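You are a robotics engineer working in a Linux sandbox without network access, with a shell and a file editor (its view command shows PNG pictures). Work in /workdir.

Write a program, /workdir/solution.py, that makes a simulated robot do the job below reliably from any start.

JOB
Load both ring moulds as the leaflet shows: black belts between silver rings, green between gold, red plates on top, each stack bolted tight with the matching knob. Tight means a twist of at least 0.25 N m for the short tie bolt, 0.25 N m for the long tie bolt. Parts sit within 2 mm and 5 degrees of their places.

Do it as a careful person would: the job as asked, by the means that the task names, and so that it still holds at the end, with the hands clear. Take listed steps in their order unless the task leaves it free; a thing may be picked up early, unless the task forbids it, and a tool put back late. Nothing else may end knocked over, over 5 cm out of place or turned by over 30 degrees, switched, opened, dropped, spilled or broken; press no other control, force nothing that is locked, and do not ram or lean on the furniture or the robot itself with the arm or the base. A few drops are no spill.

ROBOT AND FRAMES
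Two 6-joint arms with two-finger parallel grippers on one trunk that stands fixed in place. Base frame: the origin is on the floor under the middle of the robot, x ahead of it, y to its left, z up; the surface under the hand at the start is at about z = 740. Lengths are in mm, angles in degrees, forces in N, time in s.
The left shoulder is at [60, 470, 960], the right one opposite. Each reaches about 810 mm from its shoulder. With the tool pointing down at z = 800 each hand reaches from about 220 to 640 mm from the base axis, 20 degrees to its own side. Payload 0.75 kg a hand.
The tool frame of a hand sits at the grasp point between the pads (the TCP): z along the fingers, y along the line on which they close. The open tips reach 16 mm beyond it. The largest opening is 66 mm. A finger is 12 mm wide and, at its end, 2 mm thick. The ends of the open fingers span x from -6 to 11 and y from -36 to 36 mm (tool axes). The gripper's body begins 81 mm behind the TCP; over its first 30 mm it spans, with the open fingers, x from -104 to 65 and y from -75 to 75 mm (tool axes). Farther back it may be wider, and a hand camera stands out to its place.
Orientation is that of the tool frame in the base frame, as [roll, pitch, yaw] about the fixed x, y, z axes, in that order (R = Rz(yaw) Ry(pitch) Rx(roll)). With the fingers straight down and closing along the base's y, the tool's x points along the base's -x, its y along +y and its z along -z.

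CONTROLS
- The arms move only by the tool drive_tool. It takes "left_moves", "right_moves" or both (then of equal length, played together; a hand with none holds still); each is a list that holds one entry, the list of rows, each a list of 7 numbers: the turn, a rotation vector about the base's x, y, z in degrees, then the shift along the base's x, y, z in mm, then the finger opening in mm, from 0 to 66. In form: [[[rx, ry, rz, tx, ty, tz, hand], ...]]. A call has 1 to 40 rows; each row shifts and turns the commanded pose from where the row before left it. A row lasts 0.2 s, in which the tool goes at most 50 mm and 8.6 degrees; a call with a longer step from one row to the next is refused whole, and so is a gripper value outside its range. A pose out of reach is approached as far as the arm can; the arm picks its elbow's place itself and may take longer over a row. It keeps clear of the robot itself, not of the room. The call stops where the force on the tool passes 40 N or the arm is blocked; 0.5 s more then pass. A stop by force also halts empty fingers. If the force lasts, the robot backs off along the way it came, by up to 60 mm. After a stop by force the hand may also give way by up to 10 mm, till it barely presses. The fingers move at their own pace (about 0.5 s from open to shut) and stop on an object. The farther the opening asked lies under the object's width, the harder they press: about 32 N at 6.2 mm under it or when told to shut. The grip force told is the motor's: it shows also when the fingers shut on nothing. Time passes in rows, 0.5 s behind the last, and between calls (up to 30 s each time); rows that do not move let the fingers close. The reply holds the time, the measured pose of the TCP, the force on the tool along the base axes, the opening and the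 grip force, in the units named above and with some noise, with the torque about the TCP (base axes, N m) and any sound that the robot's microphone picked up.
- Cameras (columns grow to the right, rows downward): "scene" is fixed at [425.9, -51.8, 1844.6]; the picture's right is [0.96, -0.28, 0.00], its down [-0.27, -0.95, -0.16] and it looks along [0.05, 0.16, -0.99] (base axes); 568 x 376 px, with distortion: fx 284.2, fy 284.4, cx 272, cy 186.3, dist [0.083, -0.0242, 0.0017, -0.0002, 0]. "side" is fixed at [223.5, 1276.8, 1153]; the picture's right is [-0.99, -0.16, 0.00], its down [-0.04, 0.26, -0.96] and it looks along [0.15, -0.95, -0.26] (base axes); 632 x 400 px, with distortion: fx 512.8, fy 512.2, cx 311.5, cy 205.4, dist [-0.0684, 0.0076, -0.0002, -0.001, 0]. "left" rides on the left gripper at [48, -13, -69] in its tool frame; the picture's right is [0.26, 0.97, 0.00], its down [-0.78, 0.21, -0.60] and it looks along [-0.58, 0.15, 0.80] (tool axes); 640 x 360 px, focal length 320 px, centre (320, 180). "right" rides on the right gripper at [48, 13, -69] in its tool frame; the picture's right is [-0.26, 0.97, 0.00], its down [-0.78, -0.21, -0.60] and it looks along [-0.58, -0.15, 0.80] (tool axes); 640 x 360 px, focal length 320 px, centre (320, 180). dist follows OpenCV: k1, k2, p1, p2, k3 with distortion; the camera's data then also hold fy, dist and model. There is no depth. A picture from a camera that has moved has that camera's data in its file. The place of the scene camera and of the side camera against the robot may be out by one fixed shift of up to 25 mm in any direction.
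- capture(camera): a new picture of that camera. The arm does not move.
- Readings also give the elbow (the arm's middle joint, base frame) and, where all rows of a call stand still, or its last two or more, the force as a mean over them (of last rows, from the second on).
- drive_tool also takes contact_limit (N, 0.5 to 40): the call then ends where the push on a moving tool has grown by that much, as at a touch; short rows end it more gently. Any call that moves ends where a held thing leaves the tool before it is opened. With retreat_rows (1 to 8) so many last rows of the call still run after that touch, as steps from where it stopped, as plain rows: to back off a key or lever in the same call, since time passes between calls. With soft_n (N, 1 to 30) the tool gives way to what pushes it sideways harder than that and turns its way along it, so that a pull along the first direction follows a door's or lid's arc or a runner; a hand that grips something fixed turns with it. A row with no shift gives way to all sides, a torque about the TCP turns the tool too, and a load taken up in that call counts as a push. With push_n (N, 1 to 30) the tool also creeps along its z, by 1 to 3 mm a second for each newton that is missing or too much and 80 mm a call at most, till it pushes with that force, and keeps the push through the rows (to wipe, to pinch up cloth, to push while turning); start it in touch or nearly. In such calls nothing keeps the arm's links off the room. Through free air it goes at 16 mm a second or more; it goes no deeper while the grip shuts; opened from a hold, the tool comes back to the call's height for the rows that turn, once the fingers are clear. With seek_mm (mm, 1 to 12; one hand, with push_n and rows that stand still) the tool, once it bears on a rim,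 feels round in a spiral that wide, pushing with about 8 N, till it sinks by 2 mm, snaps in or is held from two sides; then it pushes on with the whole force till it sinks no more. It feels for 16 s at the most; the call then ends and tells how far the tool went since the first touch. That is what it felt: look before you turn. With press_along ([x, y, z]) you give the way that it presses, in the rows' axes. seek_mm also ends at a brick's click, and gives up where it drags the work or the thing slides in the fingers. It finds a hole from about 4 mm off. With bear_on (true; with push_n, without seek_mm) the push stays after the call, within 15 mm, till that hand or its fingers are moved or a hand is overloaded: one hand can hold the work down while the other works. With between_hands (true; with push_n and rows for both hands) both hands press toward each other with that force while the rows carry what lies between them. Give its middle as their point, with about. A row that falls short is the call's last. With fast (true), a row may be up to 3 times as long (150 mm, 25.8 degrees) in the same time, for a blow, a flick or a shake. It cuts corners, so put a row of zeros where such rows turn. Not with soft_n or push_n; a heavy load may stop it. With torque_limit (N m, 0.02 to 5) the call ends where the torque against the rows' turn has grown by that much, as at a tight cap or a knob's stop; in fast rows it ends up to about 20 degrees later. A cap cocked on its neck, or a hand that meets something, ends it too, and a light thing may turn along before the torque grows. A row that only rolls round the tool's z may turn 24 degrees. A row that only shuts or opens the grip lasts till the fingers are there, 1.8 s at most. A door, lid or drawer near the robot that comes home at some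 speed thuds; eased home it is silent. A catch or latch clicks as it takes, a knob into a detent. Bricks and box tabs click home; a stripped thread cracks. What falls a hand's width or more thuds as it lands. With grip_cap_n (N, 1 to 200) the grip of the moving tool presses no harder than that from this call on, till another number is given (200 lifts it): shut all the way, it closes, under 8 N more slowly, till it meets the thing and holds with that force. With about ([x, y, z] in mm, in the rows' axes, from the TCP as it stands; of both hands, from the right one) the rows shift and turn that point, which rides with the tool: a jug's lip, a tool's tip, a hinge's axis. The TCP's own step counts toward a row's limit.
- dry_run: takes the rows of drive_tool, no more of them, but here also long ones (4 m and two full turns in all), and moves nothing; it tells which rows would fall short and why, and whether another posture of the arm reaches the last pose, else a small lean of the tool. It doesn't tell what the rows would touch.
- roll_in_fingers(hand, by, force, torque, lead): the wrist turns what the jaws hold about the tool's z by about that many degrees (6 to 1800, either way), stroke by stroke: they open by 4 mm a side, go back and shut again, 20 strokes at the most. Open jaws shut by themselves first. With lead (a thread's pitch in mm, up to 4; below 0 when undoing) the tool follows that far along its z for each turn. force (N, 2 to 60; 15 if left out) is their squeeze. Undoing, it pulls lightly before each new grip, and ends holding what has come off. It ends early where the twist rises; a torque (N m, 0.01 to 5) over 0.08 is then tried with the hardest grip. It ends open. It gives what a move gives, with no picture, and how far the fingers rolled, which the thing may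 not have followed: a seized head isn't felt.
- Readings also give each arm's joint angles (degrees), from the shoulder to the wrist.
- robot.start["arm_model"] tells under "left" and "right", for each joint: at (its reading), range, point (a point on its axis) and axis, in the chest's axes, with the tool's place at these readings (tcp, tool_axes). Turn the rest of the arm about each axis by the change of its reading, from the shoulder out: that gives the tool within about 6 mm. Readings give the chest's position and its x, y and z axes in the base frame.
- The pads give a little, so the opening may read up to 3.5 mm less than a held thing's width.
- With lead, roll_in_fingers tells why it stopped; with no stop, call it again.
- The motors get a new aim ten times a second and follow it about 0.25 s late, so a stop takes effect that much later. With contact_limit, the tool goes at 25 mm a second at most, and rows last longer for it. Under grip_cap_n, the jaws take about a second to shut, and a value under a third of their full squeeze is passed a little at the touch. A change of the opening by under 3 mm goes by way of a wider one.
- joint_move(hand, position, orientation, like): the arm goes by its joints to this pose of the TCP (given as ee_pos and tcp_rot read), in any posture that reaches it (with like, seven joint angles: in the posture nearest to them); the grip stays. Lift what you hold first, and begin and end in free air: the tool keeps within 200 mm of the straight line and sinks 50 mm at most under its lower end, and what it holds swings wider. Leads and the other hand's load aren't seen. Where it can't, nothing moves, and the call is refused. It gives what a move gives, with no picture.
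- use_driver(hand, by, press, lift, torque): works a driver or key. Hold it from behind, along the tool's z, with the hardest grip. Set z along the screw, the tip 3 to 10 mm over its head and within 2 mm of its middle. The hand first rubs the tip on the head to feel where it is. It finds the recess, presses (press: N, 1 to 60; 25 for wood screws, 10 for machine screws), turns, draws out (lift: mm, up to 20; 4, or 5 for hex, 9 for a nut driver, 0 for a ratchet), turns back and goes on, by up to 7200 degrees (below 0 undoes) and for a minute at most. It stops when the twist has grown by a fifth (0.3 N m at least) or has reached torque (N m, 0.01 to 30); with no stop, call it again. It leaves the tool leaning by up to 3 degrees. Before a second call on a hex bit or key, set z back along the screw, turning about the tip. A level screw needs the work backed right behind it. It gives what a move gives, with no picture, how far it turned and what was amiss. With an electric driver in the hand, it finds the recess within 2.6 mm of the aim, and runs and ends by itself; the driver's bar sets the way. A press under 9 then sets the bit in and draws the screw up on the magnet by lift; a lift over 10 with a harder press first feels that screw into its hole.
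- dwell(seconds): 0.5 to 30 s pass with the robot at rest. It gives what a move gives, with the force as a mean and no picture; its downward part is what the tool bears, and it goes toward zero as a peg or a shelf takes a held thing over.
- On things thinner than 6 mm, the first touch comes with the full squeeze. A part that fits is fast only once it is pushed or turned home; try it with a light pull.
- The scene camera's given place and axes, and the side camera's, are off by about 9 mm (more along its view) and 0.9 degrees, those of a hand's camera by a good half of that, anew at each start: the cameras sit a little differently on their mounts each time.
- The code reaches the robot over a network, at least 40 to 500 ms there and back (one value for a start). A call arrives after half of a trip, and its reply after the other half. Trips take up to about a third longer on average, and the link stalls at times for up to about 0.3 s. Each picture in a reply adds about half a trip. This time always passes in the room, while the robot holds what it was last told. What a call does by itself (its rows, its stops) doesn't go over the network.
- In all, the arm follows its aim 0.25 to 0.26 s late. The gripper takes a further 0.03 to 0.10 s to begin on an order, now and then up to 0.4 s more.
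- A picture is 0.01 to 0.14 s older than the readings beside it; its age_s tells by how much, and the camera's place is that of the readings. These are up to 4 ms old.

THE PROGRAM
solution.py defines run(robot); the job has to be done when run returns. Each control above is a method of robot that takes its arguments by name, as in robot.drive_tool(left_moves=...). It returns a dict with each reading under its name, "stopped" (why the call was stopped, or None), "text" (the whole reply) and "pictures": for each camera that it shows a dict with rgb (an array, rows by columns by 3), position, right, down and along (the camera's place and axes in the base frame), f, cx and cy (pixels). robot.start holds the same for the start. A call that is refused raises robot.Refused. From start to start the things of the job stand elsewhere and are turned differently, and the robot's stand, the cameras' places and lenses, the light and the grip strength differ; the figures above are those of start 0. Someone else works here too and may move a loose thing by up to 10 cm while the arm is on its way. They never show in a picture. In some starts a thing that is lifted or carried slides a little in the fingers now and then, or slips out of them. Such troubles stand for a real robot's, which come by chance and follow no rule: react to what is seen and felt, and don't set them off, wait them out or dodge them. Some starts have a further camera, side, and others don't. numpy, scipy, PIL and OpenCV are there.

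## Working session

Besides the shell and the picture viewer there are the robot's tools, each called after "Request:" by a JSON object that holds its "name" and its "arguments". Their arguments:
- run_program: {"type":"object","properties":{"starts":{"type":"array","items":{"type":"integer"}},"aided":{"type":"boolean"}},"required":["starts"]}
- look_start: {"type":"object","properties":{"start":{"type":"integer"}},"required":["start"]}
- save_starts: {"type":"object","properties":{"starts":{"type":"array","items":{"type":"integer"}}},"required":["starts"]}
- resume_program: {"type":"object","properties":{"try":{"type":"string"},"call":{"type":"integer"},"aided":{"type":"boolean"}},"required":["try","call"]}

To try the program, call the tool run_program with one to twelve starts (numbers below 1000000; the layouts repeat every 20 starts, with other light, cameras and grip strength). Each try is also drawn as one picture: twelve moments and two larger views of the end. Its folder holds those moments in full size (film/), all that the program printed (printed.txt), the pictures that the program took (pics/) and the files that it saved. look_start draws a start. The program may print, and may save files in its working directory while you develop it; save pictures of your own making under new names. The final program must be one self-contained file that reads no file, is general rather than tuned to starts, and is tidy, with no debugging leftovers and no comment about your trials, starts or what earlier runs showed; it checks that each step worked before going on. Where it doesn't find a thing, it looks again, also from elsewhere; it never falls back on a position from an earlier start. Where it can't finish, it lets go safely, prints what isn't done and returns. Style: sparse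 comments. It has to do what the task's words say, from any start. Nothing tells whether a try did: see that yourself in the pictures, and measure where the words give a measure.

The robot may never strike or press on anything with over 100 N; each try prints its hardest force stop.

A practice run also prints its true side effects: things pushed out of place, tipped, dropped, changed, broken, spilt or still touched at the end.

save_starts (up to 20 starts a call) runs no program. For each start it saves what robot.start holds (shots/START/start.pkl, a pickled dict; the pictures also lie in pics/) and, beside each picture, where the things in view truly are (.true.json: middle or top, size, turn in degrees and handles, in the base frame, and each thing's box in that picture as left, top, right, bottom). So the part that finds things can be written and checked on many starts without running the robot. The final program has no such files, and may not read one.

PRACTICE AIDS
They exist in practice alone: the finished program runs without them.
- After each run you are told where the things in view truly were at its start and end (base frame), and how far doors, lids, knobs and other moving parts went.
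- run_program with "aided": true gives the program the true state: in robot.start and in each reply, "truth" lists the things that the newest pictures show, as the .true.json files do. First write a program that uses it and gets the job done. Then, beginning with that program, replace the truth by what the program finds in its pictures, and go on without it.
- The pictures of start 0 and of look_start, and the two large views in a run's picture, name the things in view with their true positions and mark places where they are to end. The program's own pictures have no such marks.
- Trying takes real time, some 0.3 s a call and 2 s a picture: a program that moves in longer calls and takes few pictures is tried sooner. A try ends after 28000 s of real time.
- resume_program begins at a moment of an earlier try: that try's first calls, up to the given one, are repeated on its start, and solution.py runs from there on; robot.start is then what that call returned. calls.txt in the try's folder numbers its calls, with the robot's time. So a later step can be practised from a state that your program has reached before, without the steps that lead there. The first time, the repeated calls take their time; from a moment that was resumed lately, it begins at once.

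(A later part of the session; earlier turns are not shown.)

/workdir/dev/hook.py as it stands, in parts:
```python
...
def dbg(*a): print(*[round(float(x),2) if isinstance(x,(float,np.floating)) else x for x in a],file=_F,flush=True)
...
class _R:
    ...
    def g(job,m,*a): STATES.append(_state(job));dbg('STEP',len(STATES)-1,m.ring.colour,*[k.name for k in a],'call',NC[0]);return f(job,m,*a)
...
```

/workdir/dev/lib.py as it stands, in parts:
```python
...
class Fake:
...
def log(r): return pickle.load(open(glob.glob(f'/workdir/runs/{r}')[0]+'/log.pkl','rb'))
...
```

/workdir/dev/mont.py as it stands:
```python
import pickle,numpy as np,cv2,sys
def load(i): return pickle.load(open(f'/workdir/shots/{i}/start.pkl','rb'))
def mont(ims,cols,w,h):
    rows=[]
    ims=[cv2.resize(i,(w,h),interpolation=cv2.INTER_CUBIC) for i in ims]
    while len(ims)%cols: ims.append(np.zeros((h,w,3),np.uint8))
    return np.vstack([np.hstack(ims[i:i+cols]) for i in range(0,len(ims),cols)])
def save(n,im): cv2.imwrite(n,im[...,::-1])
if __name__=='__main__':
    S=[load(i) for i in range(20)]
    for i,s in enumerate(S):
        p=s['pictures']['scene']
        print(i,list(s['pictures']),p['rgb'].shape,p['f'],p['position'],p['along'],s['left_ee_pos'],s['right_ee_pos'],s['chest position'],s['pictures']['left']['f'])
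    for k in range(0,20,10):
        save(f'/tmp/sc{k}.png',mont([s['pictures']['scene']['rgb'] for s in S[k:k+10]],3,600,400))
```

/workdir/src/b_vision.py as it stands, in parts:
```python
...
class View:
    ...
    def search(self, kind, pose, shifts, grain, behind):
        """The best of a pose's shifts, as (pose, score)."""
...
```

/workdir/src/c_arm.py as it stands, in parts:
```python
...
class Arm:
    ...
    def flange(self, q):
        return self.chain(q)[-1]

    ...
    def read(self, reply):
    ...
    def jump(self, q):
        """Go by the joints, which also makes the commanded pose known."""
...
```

```bash
cd /workdir; cat > dev/sum.sh <<'E'
for d in /workdir/runs/$1_*; do echo "== ${d##*_start}" $(grep -E "^mould" $d/dbg.txt | awk '{print $(NF-1)"/"int($NF)}') grip $(grep -m1 "   gap" $d/dbg.txt | awk '{print $3}') $(grep "bolt tilt" $d/dbg.txt | awk '{print $3}') $(grep -c NUDGE $d/dbg.txt)N $(grep DONE $d/dbg.txt); grep -nE "TROUBLE|FAILED" $d/dbg.txt | sed 's/; the commanded.*//; s/stopped in //; s/TROUBLE//' | cut -c1-110 | head -${2:-6}; done
E
sh dev/sum.sh 025
```

```text
== 11 24/599 24/596 grip 33.0 20 20 20 20 0N DONE
30: the black belt is not where it was
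62: the fingers missed the silver ring
== 13 24/597 24/594 grip 32.5 20 20 20 20 3N DONE
== 14 24/599 24/596 grip 33.3 1N
62: row 8 (left hand): the held thing left the tool
184: row 11 (right hand): the held thing left the tool
195: the silver ring is not where it was
200: the silver ring is not where it was
205: the silver ring is not where it was
210: the silver ring is not where it was
== 16 24/605 30/668 grip 26.7 20 20 34 34 0N
108: the silver ring is not where it was
732:FAILED the long tie bolt does not come tight
== 19 36/706 24/640 grip 32.9 42 44 28 24 0N DONE
== 2 24/635 24/632 grip 32.8 24 22 2N
44: the green belt is not where it was
241: the green belt is not where it was
251: the fingers missed the green belt
290: the red plate is not where it was
298: row 8 (right hand): the force on the tool passed its limit at 40 N (the readings are from after the stop)
300: row 3 (right hand): the force on the tool passed its limit at 40 N (the readings are from after the stop)
== 3 36/706 24/578 grip 25.6 42 44 20 20 2N DONE
156: row 13 (left hand): the held thing left the tool
169: the green belt is not where it was
176: the green belt is not where it was
== 4 36/705 24/579 grip 31.4 40 42 20 20 1N DONE
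105: the silver ring is not where it was
== 6 24/558 24/635 grip 32.6 20 20 26 22 1N
42: the green belt is not where it was
50: the fingers missed the green belt
144: row 13 (right hand): the held thing left the tool
544:FAILED row 10 (right hand): the force on the tool passed its limit at 40 N (the readings are from after th
== 8 24/596 24/528 grip 20.9 2N
28: the black belt is not where it was
60: the fingers missed the green belt
253: the fingers missed the green belt
263: the fingers missed the green belt
273: the fingers missed the green belt
283: the fingers missed the green belt
```

```bash
cd /workdir
c(){ sed 's/; the commanded.*//; s/  */ /g' | cut -c1-135; }; echo 8; sed -n 246,253p runs/025_start8/dbg.txt | c; sed -n 55,60p runs/025_start8/dbg.txt | c; echo 6;  sed -n 45,50p runs/025_start6/dbg.txt | c; sed -n 536,544p runs/025_start6/dbg.txt | c; echo 2; sed -n 246,251p runs/025_start2/dbg.txt | c;  sed -n 283,304p runs/025_start2/dbg.txt | c; tail -8 runs/025_start2/dbg.txt | c; echo 11; sed -n 56,62p runs/025_start11/dbg.txt | c
```

```text
8
STEP 13 gold green belt call 435
free 584.0 [330. -30. 740.]
 v105 green belt [ 280.7 -419.6 739.1] d [ 2.7 -5.6 -0.9] lean [0.7 0.3] sc 0.96
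right pick green belt [ 280.7 -419.6 739.1] tilt 24 cost 0.0 None t 1004.0
 v106 green belt [ 280.4 -417.2 738.8] d [-0.3 2.4 -0.3] lean [0.2 0.1] sc 0.51
 settle [ 280.4 -417.2 739.1] miss [ 14.5 -11.2 24.3] calls 6
 gap 0.0 15.4
TROUBLE the fingers missed the green belt
 v34 green belt [ 281.3 -418.7 739.3] d [ 3.3 -4.7 -0.7] lean [0.5 0.2] sc 0.97
right pick green belt [ 281.3 -418.7 739.3] tilt 24 cost 0.0 None t 223.8
 v35 green belt [ 280.5 -417.8 739.5] d [-0.8 0.9 0.2] lean [0.1 0.1] sc 0.49
 settle [ 280.5 -417.8 739.8] miss [ 14.4 -15.2 36.2] calls 6
 gap 0.0 17.0
TROUBLE the fingers missed the green belt
6
 v33 green belt [ 311.9 -426.2 739.6] d [ 5.9 3.8 -0.4] lean [ 0.1 -0.2] sc 0.96
right pick green belt [ 311.9 -426.2 739.6] tilt 24 cost 0.0 None t 160.4
 v34 green belt [ 311.7 -426.3 740.1] d [-0.3 -0. 0.5] lean [ 0.1 -0.1] sc 0.95
 settle [ 311.7 -426.3 740.4] miss [-0.3 0.4 10.3] calls 6
 gap 0.0 23.3
TROUBLE the fingers missed the green belt
 v215 long tie bolt [494.7 -4.8 843.9] d [-0.1 -0. 0.3] lean [-0.1 0.1] sc 0.77
 settle [494.7 -4.8 843.9] miss [ -9.2 -0.8 -10.1] calls 3
 v216 long tie bolt [494.8 -4.8 843.4] d [ 0.1 -0.1 -0.5] lean [-0.1 0.1] sc 0.71
 stroke [ 3. 1.3 -0.5] turned 48.12 twist 0.11
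 settle [494.8 -4.8 843.4] miss [-8.6 0.8 -8. ] calls 3
 v217 long tie bolt [495. -4.7 843. ] d [ 0.2 0.2 -0.4] lean [-0.2 0.1] sc 0.74
 stroke [ 3.2 1.4 -0.9] turned 45.35 twist 0.26
 settle [495. -4.7 843. ] miss [-8.3 -0.8 -9.5] calls 3
FAILED stopped in row 10 (right hand): the force on the tool passed its limit at 40 N (the readings are from after the stop)
2
 v111 green belt [ 371. -375.3 740.2] d [-1. 18.7 0.2] lean [0.1 0.2] sc 0.97
right pick green belt [ 371. -375.3 740.2] tilt 24 cost 0.0 None t 800.5
 v112 green belt [ 369.5 -371.2 738.6] d [-1.5 4.1 -1.6] lean [0.1 0. ] sc 0.21
 settle [ 371. -375.3 740.5] miss [ 3.2 -5.9 1.8] calls 6
 gap 0.0 25.8
TROUBLE the fingers missed the green belt
free 573.6 [382. 0. 740.]
 v130 red plate [504.6 274.4 740.7] d [ 14.6 -13.6 0.7] lean [ 0.3 -0.1] sc 0.9
left pick red plate [504.6 274.4 740.7] tilt 24 cost 0.0 None t 932.3
 v131 red plate [504.6 274. 740.9] d [ 0. -0.4 0.2] lean [ 0.4 -0. ] sc 0.84
 settle [504.6 274. 741.2] miss [ 0.9 0.1 -0.1] calls 1
 gap 43.0 33.3
 v132 red plate [387. 5.8 747. ] d [5. 5.8 7. ] lean [-0. 0.] sc 0.02
TROUBLE the red plate is not where it was
RETRY None
1 red[436. 80.]
 v133 red plate [430.1 86.8 740. ] d [-5.9 6.8 -0. ] lean [0.2 0.2] sc 0.94
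right pick red plate [430.1 86.8 740. ] tilt 24 cost 0.0 None t 977.1
 v134 red plate [429.8 87. 739.9] d [-0.3 0.2 -0.1] lean [0.2 0.2] sc 0.93
 settle [429.8 87. 740.2] miss [0.1 0.5 0. ] calls 1
 gap 43.4 33.6
TROUBLE stopped in row 8 (right hand): the force on the tool passed its limit at 40 N (the readings are from after the stop)
RETRY None
TROUBLE stopped in row 3 (right hand): the force on the tool passed its limit at 40 N (the readings are from after the stop)
RETRY None
TROUBLE stopped in row 3 (right hand): the force on the tool passed its limit at 40 N (the readings are from after the stop)
RETRY None
free 570.0 [ 400. -300. 740.]
 stroke [-0.3 0.5 -0.8] turned 0.59 twist 0.5
 settle [539.5 51.6 823.9] miss [ 7.1 -2.8 7. ] calls 3
 v176 short tie bolt [539.4 51.6 823.7] d [-0.1 0. -0.3] lean [-0. 0.1] sc 0.86
 settle [539.4 51.6 823.7] miss [ 7.1 -3. 6.7] calls 3
 v177 short tie bolt [539.1 51.7 823.9] d [-0.3 0.1 0.2] lean [-0.2 0.1] sc 0.68
 settle [539.1 51.7 823.9] miss [ 7.5 -2.9 6.3] calls 3
FAILED stopped in row 10 (left hand): the held thing left the tool
cpu 44.89
11
STEP 2 silver silver ring call 108
 v38 silver ring [ 347.5 -141.4 736.3] d [-2.5 -5.4 -3.7] lean [ 0. -0.3] sc 0.86
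left pick silver ring [ 347.5 -141.4 736.3] tilt 24 cost 27.3 None t 240.3
 v39 silver ring [ 348.1 -142.3 737.7] d [ 0.6 -0.9 1.5] lean [-0.1 -0.2] sc 0.88
 settle [ 348.1 -142.3 738. ] miss [0.1 0.7 1.9] calls 6
 gap 0.0 25.8
TROUBLE the fingers missed the silver ring
```

```bash
cd /workdir; cat > dev/tw.py <<'E'
import sys,glob,re,numpy as np
for d in sorted(glob.glob(f'/workdir/runs/{sys.argv[1]}_*')):
    T=open(d+'/dbg.txt').read();g=re.search(r'   gap \S+ (\S+)',T)
    for part in re.split('STEP',T):
        S=[(float(a),float(b)) for a,b in re.findall(r'turned (\S+) twist (\S+)',part)]
        if not S: continue
        F=[b for a,b in S if a>45]
        print(d.split('start')[1],g and g[1],len(F),f'idle {np.median(F):.2f}+-{np.std(F):.2f}',*[f'{a:.0f}/{100*b:.0f}' for a,b in S[len(F)-1:][:int(sys.argv[2]) if len(sys.argv)>2 else 22]])
E
python3 dev/tw.py 025
```

```text
11 33.0 29 idle 0.04+-0.05 50/29 24/39 5/14 1/20 1/28 0/17 3/49
11 33.0 29 idle 0.09+-0.06 49/39 17/56 10/7 0/27 2/79 0/23 0/25
13 32.5 29 idle 0.08+-0.02 49/14 34/40 2/37 2/36 0/36 0/30 0/26 0/31 0/23 0/21 0/25 0/23 7/6 0/9 1/16 0/14 0/15 0/16 0/18 0/25 0/31 0/19
13 32.5 28 idle 0.03+-0.02 50/2 39/36 11/23 1/25 1/30 0/34 1/36
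16 26.7 26 idle 0.05+-0.02 48/8 45/2 45/4 45/6 38/30 12/9 1/18 1/22 1/26 0/26 1/25 -0/24 1/31 0/27 1/28 0/33 0/26 0/37 0/26 0/29 1/39
16 26.7 17 idle 0.08+-0.02 44/9 45/10 44/11 45/12 47/11 45/6 42/10 46/11 46/7 46/8 44/10 45/3 45/10 43/9 46/8 44/17 24/35 3/26 18/7 0/26 0/29 -0/21
19 32.9 17 idle 0.14+-0.02 45/14 44/7 47/12 42/14 47/13 44/12 45/13 45/14 46/16 44/17 46/12 43/13 47/14 44/14 45/13 39/41 9/20 5/20 -1/33 1/31 0/38 0/41
19 32.9 29 idle 0.10+-0.02 50/17 25/31 21/32 0/24 0/36 0/37 0/42 0/31 0/32 0/33 0/36 0/25 0/35 0/49
2 32.8 28 idle 0.06+-0.03 52/20 30/43 3/29 1/50
3 25.6 25 idle 0.11+-0.03 55/10 51/8 51/11 55/25 21/46 9/-2 1/23 0/19 -0/16 0/52
3 25.6 28 idle 0.06+-0.03 52/8 38/52 13/7 0/15 0/19 0/19 0/19 0/21 0/29 0/14 0/20 0/24 0/22 0/14 0/25 0/19 0/15 9/52
4 31.4 20 idle 0.11+-0.03 44/6 45/14 46/12 45/7 44/12 43/10 45/14 48/12 42/12 46/12 43/9 46/10 39/47 20/74
4 31.4 28 idle 0.06+-0.03 53/5 48/14 38/42 16/40 9/42 0/32 4/49
6 32.6 28 idle 0.07+-0.02 50/10 40/32 15/44 1/50 1/45 1/53 0/56
6 32.6 29 idle 0.09+-0.06 2/11 48/11 45/26
```

```bash
cd /workdir
for s in 6 2; do tail -110 runs/025_start$s/dbg.txt | grep settle | tail -22 | sed 's/.*miss//; s/  */ /g; s/calls //' | tr '\n' ' '; echo; done; cd dev; cat > t.py <<'E'
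from lib import *
np.set_printoptions(precision=1)
M=log('025_start2')['moves']
k=[i for i,m in enumerate(M) if m['tag']=='pick red' and m['hand']=='right']
j=[i for i in k if abs(M[i]['gap']-56)<2][1]
for m in M[j-1:j+4]: print(m['tag'],m['gap'],len(m['path']),m['q0'],m['path'][-1],m['q1'])
for r,h in(('025_start6','right'),('025_start2','left')):
  M=[m for m in log(r)['moves'] if m['tag']=='turn' and m['hand']==h and len(m['path'])>4]
  e=[abs(m['q1']-m['path'][-1])[:3].max() for m in M];i=next(i for i,x in enumerate(e) if x>1)
  for m in M[i-1:i+2]: print(r,len(m['path']),m['q0'],m['path'][-1],m['q1']-m['path'][-1])
import collections
for r in sorted(glob.glob('/workdir/runs/025_*')):
    a=Arm(_fk if 0 else Fake(),'left');o=[]
    for i,m in enumerate(pickle.load(open(r+'/log.pkl','rb'))['moves']):
        d=norm((a.flange(m['q1'])-a.flange(m['path'][-1]))[:3,3])
        if d>6 and m['k'].get('hold')==3: o.append(f"{i}{m['hand'][0]}:{d:.0f}")
    print(r[-7:],len(o),*o[:14])
E
python3 t.py
```

```text
 [-6.1 -0.2 -9.4] 3  [ -6.6 -0.1 -10.4] 3  [-5.6 -0.7 -9.9] 3  [-4.9 0. -6.9] 3  [-6.6 -0.4 -8.5] 3  [-6.9 -0.4 -9. ] 3  [ -6.7 -0.3 -10.5] 3  [-5.9 -0.8 -8.2] 3  [-7.5 0.2 -9.7] 3  [-7.1 0.4 -9.5] 3  [ -7.6 0.8 -10.2] 3  [ -8.5 0.1 -10.4] 3  [ -9. -0.6 -11.5] 3  [-7.5 0.4 -9.4] 3  [-8.1 0.1 -8.3] 3  [-8. 0.8 -9.9] 3  [ -8.7 -0. -10.2] 3  [ -8.6 0.9 -10.5] 3  [ -8.5 -0.2 -10.6] 3  [ -9.2 -0.8 -10.1] 3  [-8.6 0.8 -8. ] 3  [-8.3 -0.8 -9.5] 3 
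 [ 3.7 -2. 6.1] 3  [ 3.6 -0.6 2.6] 3  [ 3.7 -1.2 3.1] 3  [ 3. -1.1 2.6] 3  [ 3. -1.5 3. ] 3  [ 3.4 -1.7 4.6] 3  [ 5.3 -1.5 6.7] 3  [ 4.8 -2.4 6.9] 3  [ 5.4 -1.7 7.9] 3  [ 6.1 -2.7 8.2] 3  [ 6.7 -2.6 9. ] 3  [ 6.5 -2.7 8.6] 3  [ 5.3 -1.4 11.6] 3  [ 6.3 -2.1 8.4] 3  [ 6.9 -2.5 7.6] 3  [ 6. -2.2 6.5] 3  [ 6.7 -2.8 7.4] 3  [ 6.4 -1.7 7.4] 3  [ 5.7 -2.2 5.2] 3  [ 7.1 -2.8 7. ] 3  [ 7.1 -3. 6.7] 3  [ 7.5 -2.9 6.3] 3 
pick red 56.0 3 [54.4 49.3 63.6  4.  43.5 -9.8] [ 55.4  64.5  38.7   4.1  53.1 -10.5] [ 55.5  64.4  39.2   4.   52.9 -10.3]
pick red 56.0 2 [ 55.5  64.4  39.2   4.   52.9 -10.3] [ 55.5  66.   38.6   4.1  51.6 -10.4] [ 55.5  66.1  38.5   4.   51.7 -10.4]
place red 43.4 11 [ 53.   61.9  40.2   3.9  59.3 -10.3] [ 53.   58.1  30.3   3.9  72.9 -10.3] [ 53.6  60.9  22.5   3.9  76.  -10.3]
place red 43.4 11 [50.7 59.  36.   3.9 69.7 -9.9] [50.7 57.2 22.4  3.9 85.1 -9.9] [51.4 60.5 14.2  3.7 87.9 -9.9]
place red 43.4 11 [48.8 55.7 33.7  3.7 78.3 -9.5] [48.8 52.5 22.4  3.7 92.8 -9.5] [48.7 53.9 15.7  3.7 95.7 -9.8]
025_start6 8 [ 50.4  50.7  48.5 -11.6  61.6  32.5] [ 43.8  51.   47.7  11.4  61.8 -31.8] [ 0.1 -0.6  0.2 -0.3  0.2  0.4]
025_start6 8 [ 50.3  50.6  48.6 -11.6  61.4  32.8] [ 43.8  51.1  47.7  11.4  61.8 -31.8] [-0.  -0.5  1.1 -0.4 -0.4  0.5]
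025_start6 8 [ 50.3  50.5  49.1 -11.4  61.   32.4] [ 43.8  51.1  47.8  11.4  61.7 -31.9] [-0.1 -0.8  1.2 -0.2 -0.3  0.6]
025_start2 8 [-38.1  52.8  48.1 -11.5  59.6  32.1] [-44.4  52.8  48.4  12.1  59.8 -32.7] [-0.   0.3 -0.6 -0.4  0.1  0.9]
025_start2 8 [-38.1  53.1  47.1 -11.5  60.4  32.7] [-44.4  52.8  48.5  12.1  59.7 -32.7] [ 0.1  0.4 -1.1 -0.5  0.4  0.8]
025_start2 8 [-38.1  52.8  47.7 -11.8  59.7  32.6] [-44.4  52.7  48.5  12.1  59.7 -32.7] [ 0.   0.3 -1.  -0.5  0.6  0.8]
start11 7 62l:9 85l:6 101r:7 189l:29 226r:7 247r:7 380l:6
start13 4 67r:6 209r:7 302l:9 429l:6
start14 0
start16 3 256l:7 362l:9 747r:10
start19 6 10l:7 57r:7 75r:6 151l:11 247l:7 257l:7
_start2 3 151l:8 233r:6 243r:32
_start3 3 179l:7 252l:14 310r:6
_start4 6 55l:6 118r:7 166l:12 213l:8 271l:7 293r:12
_start6 6 44r:14 45r:10 92r:8 267r:6 293l:7 364l:8
_start8 81 54r:37 55r:37 63r:7 72r:6 89r:6 99r:8 275r:36 276r:35 284r:7 289r:6 293r:36 294r:37 302r:11 307r:9
```

```bash
cd /workdir; ls; ls src dev; wc -l src/*
```

```text
dev
pics
runs
shots
solution.py
src
start0
dev:
an1.py
an2.py
back.py
build.sh
cal1.pkl
cal1.py
cal2.py
ed.py
exp_base.py
exp_servo.py
fing.pkl
fing.py
geo0.py
hook.py
knob.py
lib.py
m.py
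mock.py
mont.py
moulds.py
pics.py
prof.py
res.py
sc.py
show.py
stiff.py
sum.sh
t.py
tri.py
tw.py
v.py
v0.py
v1.py
w.py

src:
a_geom.py
b_vision.py
c_arm.py
d_job.py
  173 src/a_geom.py
  252 src/b_vision.py
  225 src/c_arm.py
  582 src/d_job.py
 1232 total
```

```bash
cd /workdir; cat src/a_geom.py; cat src/c_arm.py
```

```text
"""Load two ring moulds with belts, rings and closing plates, and bolt them tight."""
from contextlib import suppress
from dataclasses import dataclass

import cv2
import numpy as np
from numpy.linalg import inv, norm
from scipy.optimize import least_squares
from scipy.spatial.transform import Rotation

TABLE = 740.0
UP = np.array([0.0, 0.0, 1.0])


class Trouble(Exception):
    """A step did not work."""


# ---------------------------------------------------------------- geometry

def frame(shift=(0, 0, 0), turn=(0, 0, 0)):
    pose = np.eye(4)
    pose[:3, :3] = cv2.Rodrigues(np.radians(np.asarray(turn, float)))[0]
    pose[:3, 3] = shift
    return pose


def turn_between(start, end):
    return Rotation.from_matrix(end[:3, :3] @ start[:3, :3].T).as_rotvec(degrees=True)


def carry(pose, points):
    return np.asarray(points, float) @ pose[:3, :3].T + pose[:3, 3]


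def unit(v):
    return v / np.maximum(norm(v, axis=-1, keepdims=True), 1e-9)


def lean(pose, axis=UP):
    return np.degrees(np.arccos(np.clip(pose[:3, 2] @ axis, -1, 1)))


def upright(pose):
    return frame(pose[:3, 3], UP * bearing(pose[:3, 0]))


def bearing(v):
    return np.degrees(np.arctan2(v[1], v[0]))


def wrap(angle, period=360):
    return (angle + period / 2) % period - period / 2


def ramp(x, zero, one):
    return np.clip((x - zero) / (one - zero), 0, 1)


def circle(radius, height, count=36):
    a = np.linspace(0, 2 * np.pi, count, endpoint=False)
    return np.c_[radius * np.cos(a), radius * np.sin(a), height + 0 * a]


def lattice(spans, step):
    axes = [np.arange(-(s // step), s // step + 1) * step for s in spans]
    return np.stack(np.meshgrid(*axes, indexing="ij"), -1)


# ---------------------------------------------------------------- the parts

def screened(profile, points, eye):
    """Which points a turned body with this (radius, height) profile hides from the eye."""
    ray = unit(eye - points)
    points = points + 0.4 * ray
    rr, pr, pp = [(a[:, :2] * b[:, :2]).sum(1) for a, b in ((ray, ray), (points, ray), (points, points))]
    hidden = np.zeros(len(points), bool)
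    for (r0, z0), (r1, z1) in zip(profile, profile[1:] + profile[:1]):
        if z0 == z1:
            t = (z0 - points[:, 2]) / (ray[:, 2] + 1e-9)
            r = np.sqrt(np.abs(rr * t * t + 2 * pr * t + pp))
            hidden |= (t > 0) & ((r - r0) * (r - r1) < 0)
            continue
        slope = (r1 - r0) / (z1 - z0)
        e, f = r0 + slope * (points[:, 2] - z0), slope * ray[:, 2]
        a, b, c = rr - f * f + 1e-9, pr - e * f, pp - e * e
        for sign in (1, -1):
            t = (sign * np.sqrt(np.abs(b * b - a * c)) - b) / a
            z = points[:, 2] + t * ray[:, 2]
            hidden |= (b * b > a * c) & (t > 0) & ((z - z0) * (z - z1) < 0)
    return hidden


@dataclass(eq=False)
class Kind:
    name: str
    colour: str
    profile: list
    grip_at: tuple
    width: float
    opening: float

    @property
    def height(self):
        return max(z for _, z in self.profile)

    @property
    def soft(self):
        return "belt" in self.name

    def grip(self, tilt, side=1):
        """The part's frame in a tool that holds it, leaning outward by tilt."""
        return fingertips(tilt) @ frame(np.multiply(self.grip_at, [-1, -side, -1]))

    def edges(self, eye):
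        """Points and tangents of the edges that show from the eye, in the part's frame."""
        points = np.vstack([circle(r, z, int(24 + 1.5 * r)) for r, z in self.profile])
        points = points[~screened(self.profile, points, eye)]
        return points, unit(np.cross(UP, points))


class Bolt(Kind):
    """A tie bolt; its frame lies under the hub, with x toward a lobe of the knob."""

    def __init__(self, name, colour, length):
        profile = [(0, -length), (3.7, -length), (3.7, 0), (10, 0), (10, 12), (19, 12), (19, 23), (0, 23)]
        super().__init__(name, colour, profile, (0, 0, 15.5), 36, 54)
        self.length = length

    def grip(self, tilt, side=1):
        return frame((2.5, 0, 7), (0, 180 + tilt, 0)) @ frame(np.negative(self.grip_at))

    def edges(self, eye):
        hoop = circle(1, 0, 180)
        star = hoop * (18.1 + 1.9 * np.cos(np.radians(12 * np.arange(180))))[:, None]
        lines = [star[::2] + UP * 12, star[::2] + UP * 21.2, 0.9 * star[::2] + UP * 23.3,
                 circle(3.75, 23.5), circle(10, 0, 60)]
        for curve, low, high in ((star, 12.5, 21), (10 * hoop, 1, 12), (3.7 * hoop, 2 - self.length, 0)):
            facing = np.cross(np.gradient(curve, axis=0), eye - curve)[:, 2] > 0
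            lines += [p + UP * np.arange(low, high, 1.2)[:, None] for p in curve[facing != np.roll(facing, 1)]]
        points, tangents = np.vstack(lines), unit(np.vstack([np.gradient(c, axis=0) for c in lines]))
        ray = unit(eye - points)
        enter = np.maximum(-points[:, 2:] / np.maximum(ray[:, 2:], 0.05), 0)
        x, y, z = (points[:, None] + ray[:, None] * (enter + np.arange(0.7, 42, 1.2))[..., None]).T
        lobes = (18 + 1.9 * np.cos(6 * np.arctan2(y, x))) * np.interp(z, [21.2, 23.3], [1, 0.9])
        shown = ~((np.hypot(x, y) < np.where(z < 12, 9.9, lobes)) & (z > 0) & (z < 23.3)).any(0)
        return points[shown], tangents[shown]


def column(top, radius):
    """A solid that reaches down from a point, as (profile, pose)."""
    return [(0, -120), (radius, -120), (radius, 0), (0, 0)], frame(top)


def ring(colour, h):
    profile = [(22, 0), (29.5, 2.7), (29.5, 5.6), (21.9, 8.2), (21.9, h - 7.7), (20.8, h - 6.2), (13, h - 6.2),
               (13, h - 2.3), (11.5, h), (5.6, h), (4.5, h - 1.5), (4.5, 0)]
    return Kind(colour + " ring", colour, profile, (0, 0, h - 6.2), 26, 38)


def belt(colour, h):
    return Kind(colour + " belt", colour, [(22.5, 2.2), (28.5, 0.5), (28.5, h - 0.5), (22.5, h - 2.1)],
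                (0, 25.5, h - 5.5), 6, 16)


SILVER, GOLD = ring("silver", 19), ring("gold", 24)
BLACK, GREEN = belt("black", 8), belt("green", 13)
PLATE = Kind("red plate", "red", [(22, 0), (29.5, 2.6), (29.5, 5.3), (22, 8), (22, 16.7), (21, 18), (5.7, 18),
                                  (4.5, 16.7), (4.5, 0)], (0, 0, 10), 44, 56)
SHORT, LONG = Bolt("short tie bolt", "black", 55), Bolt("long tie bolt", "green", 70.5)
LOOSE = (SILVER, GOLD, BLACK, GREEN, PLATE)


# ---------------------------------------------------------------- the arms

LINKS = np.array([[0, 0, 0], [59.55, 0, 300], [0, 0, 300], [0, 0, 0], [0, 0, 0], [0, 0, 199.8]])
UPPER_ARM, FOREARM, KINK = norm(LINKS[1]), norm(LINKS[2]), bearing(LINKS[1, [2, 0]])
AXES = np.eye(3)[[2, 1, 1, 2, 1, 2]]
FINGERTIP = (8.5, 0, 16.2)


def fingertips(tilt):
    """A level frame in the tool, at the lowest corners of fingers that lean outward by tilt."""
    return frame(FINGERTIP, (0, 180 + tilt, 0))


def polar(q):
    """Bearing, reach and height of the wrist from the shoulder, then forearm roll, tilt and spin."""
    upper, fore = np.radians([q[1] + KINK, q[1] + q[2]])
    return np.array([q[0], UPPER_ARM * np.sin(upper) + FOREARM * np.sin(fore),
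                     UPPER_ARM * np.cos(upper) + FOREARM * np.cos(fore), q[3], 180 - q[1] - q[2] - q[4], q[5]])


def joints(u):
    """The inverse of polar; a wrist that is too far out is drawn in."""
    turn, r, z, roll, tilt, spin = u
    r = min(r, np.sqrt(603 ** 2 - z * z))
    bend = np.arccos(np.clip((r * r + z * z - UPPER_ARM ** 2 - FOREARM ** 2) / (2 * UPPER_ARM * FOREARM), -1, 1))
    upper = np.arctan2(r, z) - np.arctan2(FOREARM * np.sin(bend), UPPER_ARM + FOREARM * np.cos(bend))
    upper, bend = np.degrees([upper, bend])
    return np.array([turn, upper - KINK, bend + KINK, roll, 180 - tilt - upper - bend, spin])


def line(start, goal, speed):
    """Joint angles on the way from one posture to another, at so many millimetres a row."""
    a, b = polar(start), polar(goal)
    count = int(max(norm((b - a)[:3] * [(a[1] + 120) / 57, 1, 1]) / speed, abs(b - a)[3:].max() / 7)) + 1
    return [joints(u) for u in np.linspace(a, b, count + 1)[1:]]


def raised(q, by):
    return joints(polar(q) + [0, 0, by, 0, 0, 0])


def hand_points(opening):
    """Points on the lower side of a hand and its camera, in the tool frame."""
    slices = ((16, 8, 2), (0, 12, 9), (-14, 15, 15), (-28, 18, 22), (-40, 22, 27), (-55, 33, 34),
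              (-81, 35, 75 - opening / 2))
    points = [(x, y, z) for z, half, out in slices for x in (-half, 0, half)
              for y in np.linspace(-1, 1, 7) * (opening / 2 + out)]
    points += [(x, y, z) for x, z in ((40, -72), (56, -62), (66, -78), (66, -110), (40, -150)) for y in (-24, 0, 24)]
    return np.array(points)


class Arm:
    def __init__(self, robot, hand):
        self.robot, self.hand = robot, hand
        self.side = 1 if hand == "left" else -1
        self.shoulder = np.array([60.0, 470 * self.side, 960])
        self.skew = np.eye(4)
        self.offset = np.zeros(6)
        self.trim = np.zeros(6)
        self.opening = 66.0
        self.command = self.held = self.grip = None
        self.read(robot.start)
        self.mount = inv(self.flange(self.q)) @ camera_pose(robot.start["pictures"][hand])

    def chain(self, q):
        poses = [frame(self.shoulder)]
        for angle, axis, link in zip(q, AXES, LINKS):
            poses.append(poses[-1] @ frame(turn=axis * angle))
            poses[-1][:3, 3] += poses[-1][:3, :3] @ link
        return np.array(poses)

    def flange(self, q):
        return self.chain(q)[-1]

    def tool(self, q=None):
        return self.flange(self.q if q is None else q) @ self.skew

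    def jacobian(self, q, point):
        poses = self.chain(q)[:-1]
        axes = np.einsum("nij,nj->ni", poses[:, :3, :3], AXES)
        return np.c_[np.radians(np.cross(axes, point - poses[:, :3, 3])), axes].T

    def aloft(self, turn, reach, tilt):
        """A posture high over the table, turned inward by turn."""
        return joints([-self.side * turn, reach, 170, self.offset[3], tilt, 0])

    def outward(self, point):
        return unit((point - self.shoulder) * [1, 1, 0])

    def solve(self, point, grip, swing=None, axis=UP):
        """Joint angles that put the frame grip, which rides in the tool, on a point with its z along an axis.

        swing turns it about the upright, from the arm's own bearing; without it the forearm doesn't roll.
        """
        local = self.skew @ grip
        tilt = np.arctan2(-local[0, 2], -local[2, 2])
        along, _, below = (local[:3, 3] + LINKS[5]) @ frame(turn=(0, 180 + np.degrees(tilt), 0))[:3, :3]
        offset = point - self.shoulder
        q = joints([bearing(offset), norm(offset[:2]) - along, offset[2] - below, 0, np.degrees(tilt), 0])
        for _ in range(16):
            pose = self.tool(q) @ grip
            slopes = self.jacobian(q, pose[:3, 3])
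            error = np.r_[point - pose[:3, 3], np.degrees(np.cross(pose[:3, 2], axis))]
            slopes[3:5] -= np.outer(axis[:2], axis @ slopes[3:])
            if swing is None:
                slopes[5], error[5] = np.eye(6)[3], self.offset[3] - q[3]
            else:
                error[5] = wrap(bearing(offset) + swing - bearing(pose[:3, 0]))
            if norm(error) < 0.01:
                least = [-170, -60, 24, -120, -100 if swing is None else 12, -120]
                fits = (least < q - self.offset) & (q - self.offset < [170, 70.5, 174, 120, 120, 120])
                return q if fits.all() else None
            change = np.linalg.lstsq(slopes, error, rcond=None)[0]
            q = q + change * min(1, 20 / abs(change).max())
        return None

    def reach(self, point, grip, swing=None, axis=UP):
        q = self.solve(point, grip, swing, axis)
        if q is None:
            raise Trouble(f"the {self.hand} hand cannot reach {np.round(point).tolist()}")
        return q

    def read(self, reply):
        self.reply = reply
        self.gap = reply[self.hand + "_opening"]
        flip = -self.side
        q = np.array(reply[self.hand + "_joint angles"])[[0, 1, 3, 4, 5, 6]] * [flip, 1, 1, flip, 1, flip]
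        turn = Rotation.from_euler("xyz", reply[self.hand + "_tcp_rot"], degrees=True).as_rotvec(degrees=True)
        told, pose = frame(reply[self.hand + "_ee_pos"], turn), self.flange(q)
        error = np.r_[(told - pose)[:3, 3], turn_between(pose, told), np.zeros(6)]
        slopes = np.vstack([self.jacobian(q, pose[:3, 3]), np.eye(6)])
        self.q = q + np.linalg.lstsq(slopes, error, rcond=None)[0] + self.offset

    def look(self):
        return View(self.robot.capture(camera=self.hand)["pictures"][self.hand], self)

    def lever(self, q):
        return norm((self.flange(q)[:3, 3] - self.shoulder)[:2]) / 1000

    def rest(self, q):
        """The command under which the sagging joints stay at q."""
        return q - [0, 3.0 * self.lever(q) - 0.5, 0.43, 0, 0.16, 0] - self.trim - self.offset

    def friction(self, q):
        """By how much the command must lead each joint to move it."""
        return np.array([0.14, 1.55 * self.lever(q) - 0.05, 0.31, 0, 0.22, 0])

    def jump(self, q):
        """Go by the joints, which also makes the commanded pose known."""
        command = self.rest(q)
        pose = self.flange(command)
        flip = -self.side
        self.read(self.robot.joint_move(
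            hand=self.hand, position=pose[:3, 3].tolist(),
            orientation=Rotation.from_matrix(pose[:3, :3]).as_euler("xyz", degrees=True).tolist(),
            like=np.insert(command * [flip, 1, 1, flip, 1, flip], 2, 0).tolist()))
        self.command = command

    def send(self, commands, openings=None):
        """Play joint commands, one to a row unless the step is too long for that."""
        rows, pose = [], self.flange(self.command)
        for command, opening in zip(commands, openings or [self.opening] * len(commands)):
            end = self.flange(command)
            count = int(max(norm((end - pose)[:3, 3]) / 46, norm(turn_between(pose, end)) / 7.8)) + 1
            for q in np.linspace(self.command, command, count + 1)[1:]:
                end = self.flange(q)
                rows.append([*turn_between(pose, end).tolist(), *(end - pose)[:3, 3].tolist(), float(opening)])
                pose = end
            self.command, self.opening = command, opening
        for i in range(0, len(rows), 40):
            self.read(self.robot.drive_tool(**{self.hand + "_moves": [rows[i:i + 40]]}))
            if self.reply["stopped"]:
                self.command = self.q - self.offset
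                raise Trouble(self.reply["stopped"])

    def follow(self, path, slack=0.02, learn=True, hold=2):
        """Run through joint angles, leading each joint by its friction, and leave them at rest."""
        goal, commands, sense = path[-1], [], np.zeros(6)
        for last, q in zip([self.q, *path], path):
            sense = np.where(abs(q - last) > slack, np.sign(q - last), sense)
            commands.append(self.rest(q) + sense * self.friction(q))
        self.send(commands + commands[-1:] * hold + [self.rest(goal)])
        if learn:
            miss = np.clip(self.q - goal, -0.4, 0.4) * (sense * self.friction(goal) != 0)
            self.trim = np.clip(self.trim + 0.15 * miss, -0.8, 0.8)

    def settle(self, point, grip, swing=None, within=(1, 1, 1), tries=6, learn=True, axis=UP):
        """Bring grip to a point, to within so much outward, sideways and upward. Gives the miss."""
        goal = self.reach(point, grip, swing, axis)
        axes = frame(turn=UP * goal[0])[:3, :3]
        for attempt in range(tries + 1):
            miss = ((self.tool() @ grip)[:3, 3] - point) @ axes
            if attempt == tries or (abs(miss) <= within).all():
                return miss
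            if abs(miss[2]) > within[2] or norm(miss) > 4:
                self.follow(line(self.q, goal, 10), [0.04, 0.05, 0.08, 1, 0.1, 1], learn)
                continue
            # Each call lands a little off at random, so joints that are right are left alone.
            slopes = axes.T @ self.jacobian(self.q, point)[:3]
            q = self.q.copy()
            for axis, joint in ((0, 4), (1, 0)):
                if abs(miss[axis]) > within[axis]:
                    q[joint] -= 0.8 * miss[axis] / slopes[axis, joint]
            if abs(q[4]) < 20:
                q[[3, 5]] = goal[[3, 5]]
            self.follow([q], learn=False, hold=1)

    def arc(self, point, grip, goal, step):
        """Joint angles that turn the hand about the upright through a point, by so many degrees a row."""
        start = wrap(bearing((self.tool() @ grip)[:3, 0]) - bearing(self.outward(point)))
        return [self.reach(point, grip, s) for s in np.linspace(start, goal, int(abs(goal - start) / step) + 2)[1:]]

    def rise(self, by):
        self.follow(line(self.q, raised(self.q, by), 9), hold=0, learn=False)

    def shut(self):
        self.send([self.command], [0])

    def release(self, opening):
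        """Take the strain off the joints, then open."""
        self.send([self.rest(self.q)] * 3, [self.opening, opening, opening])
        self.held = None

    def grips(self, kind):
        return max(kind.width - 5, 2) < self.gap < kind.width + 3
```

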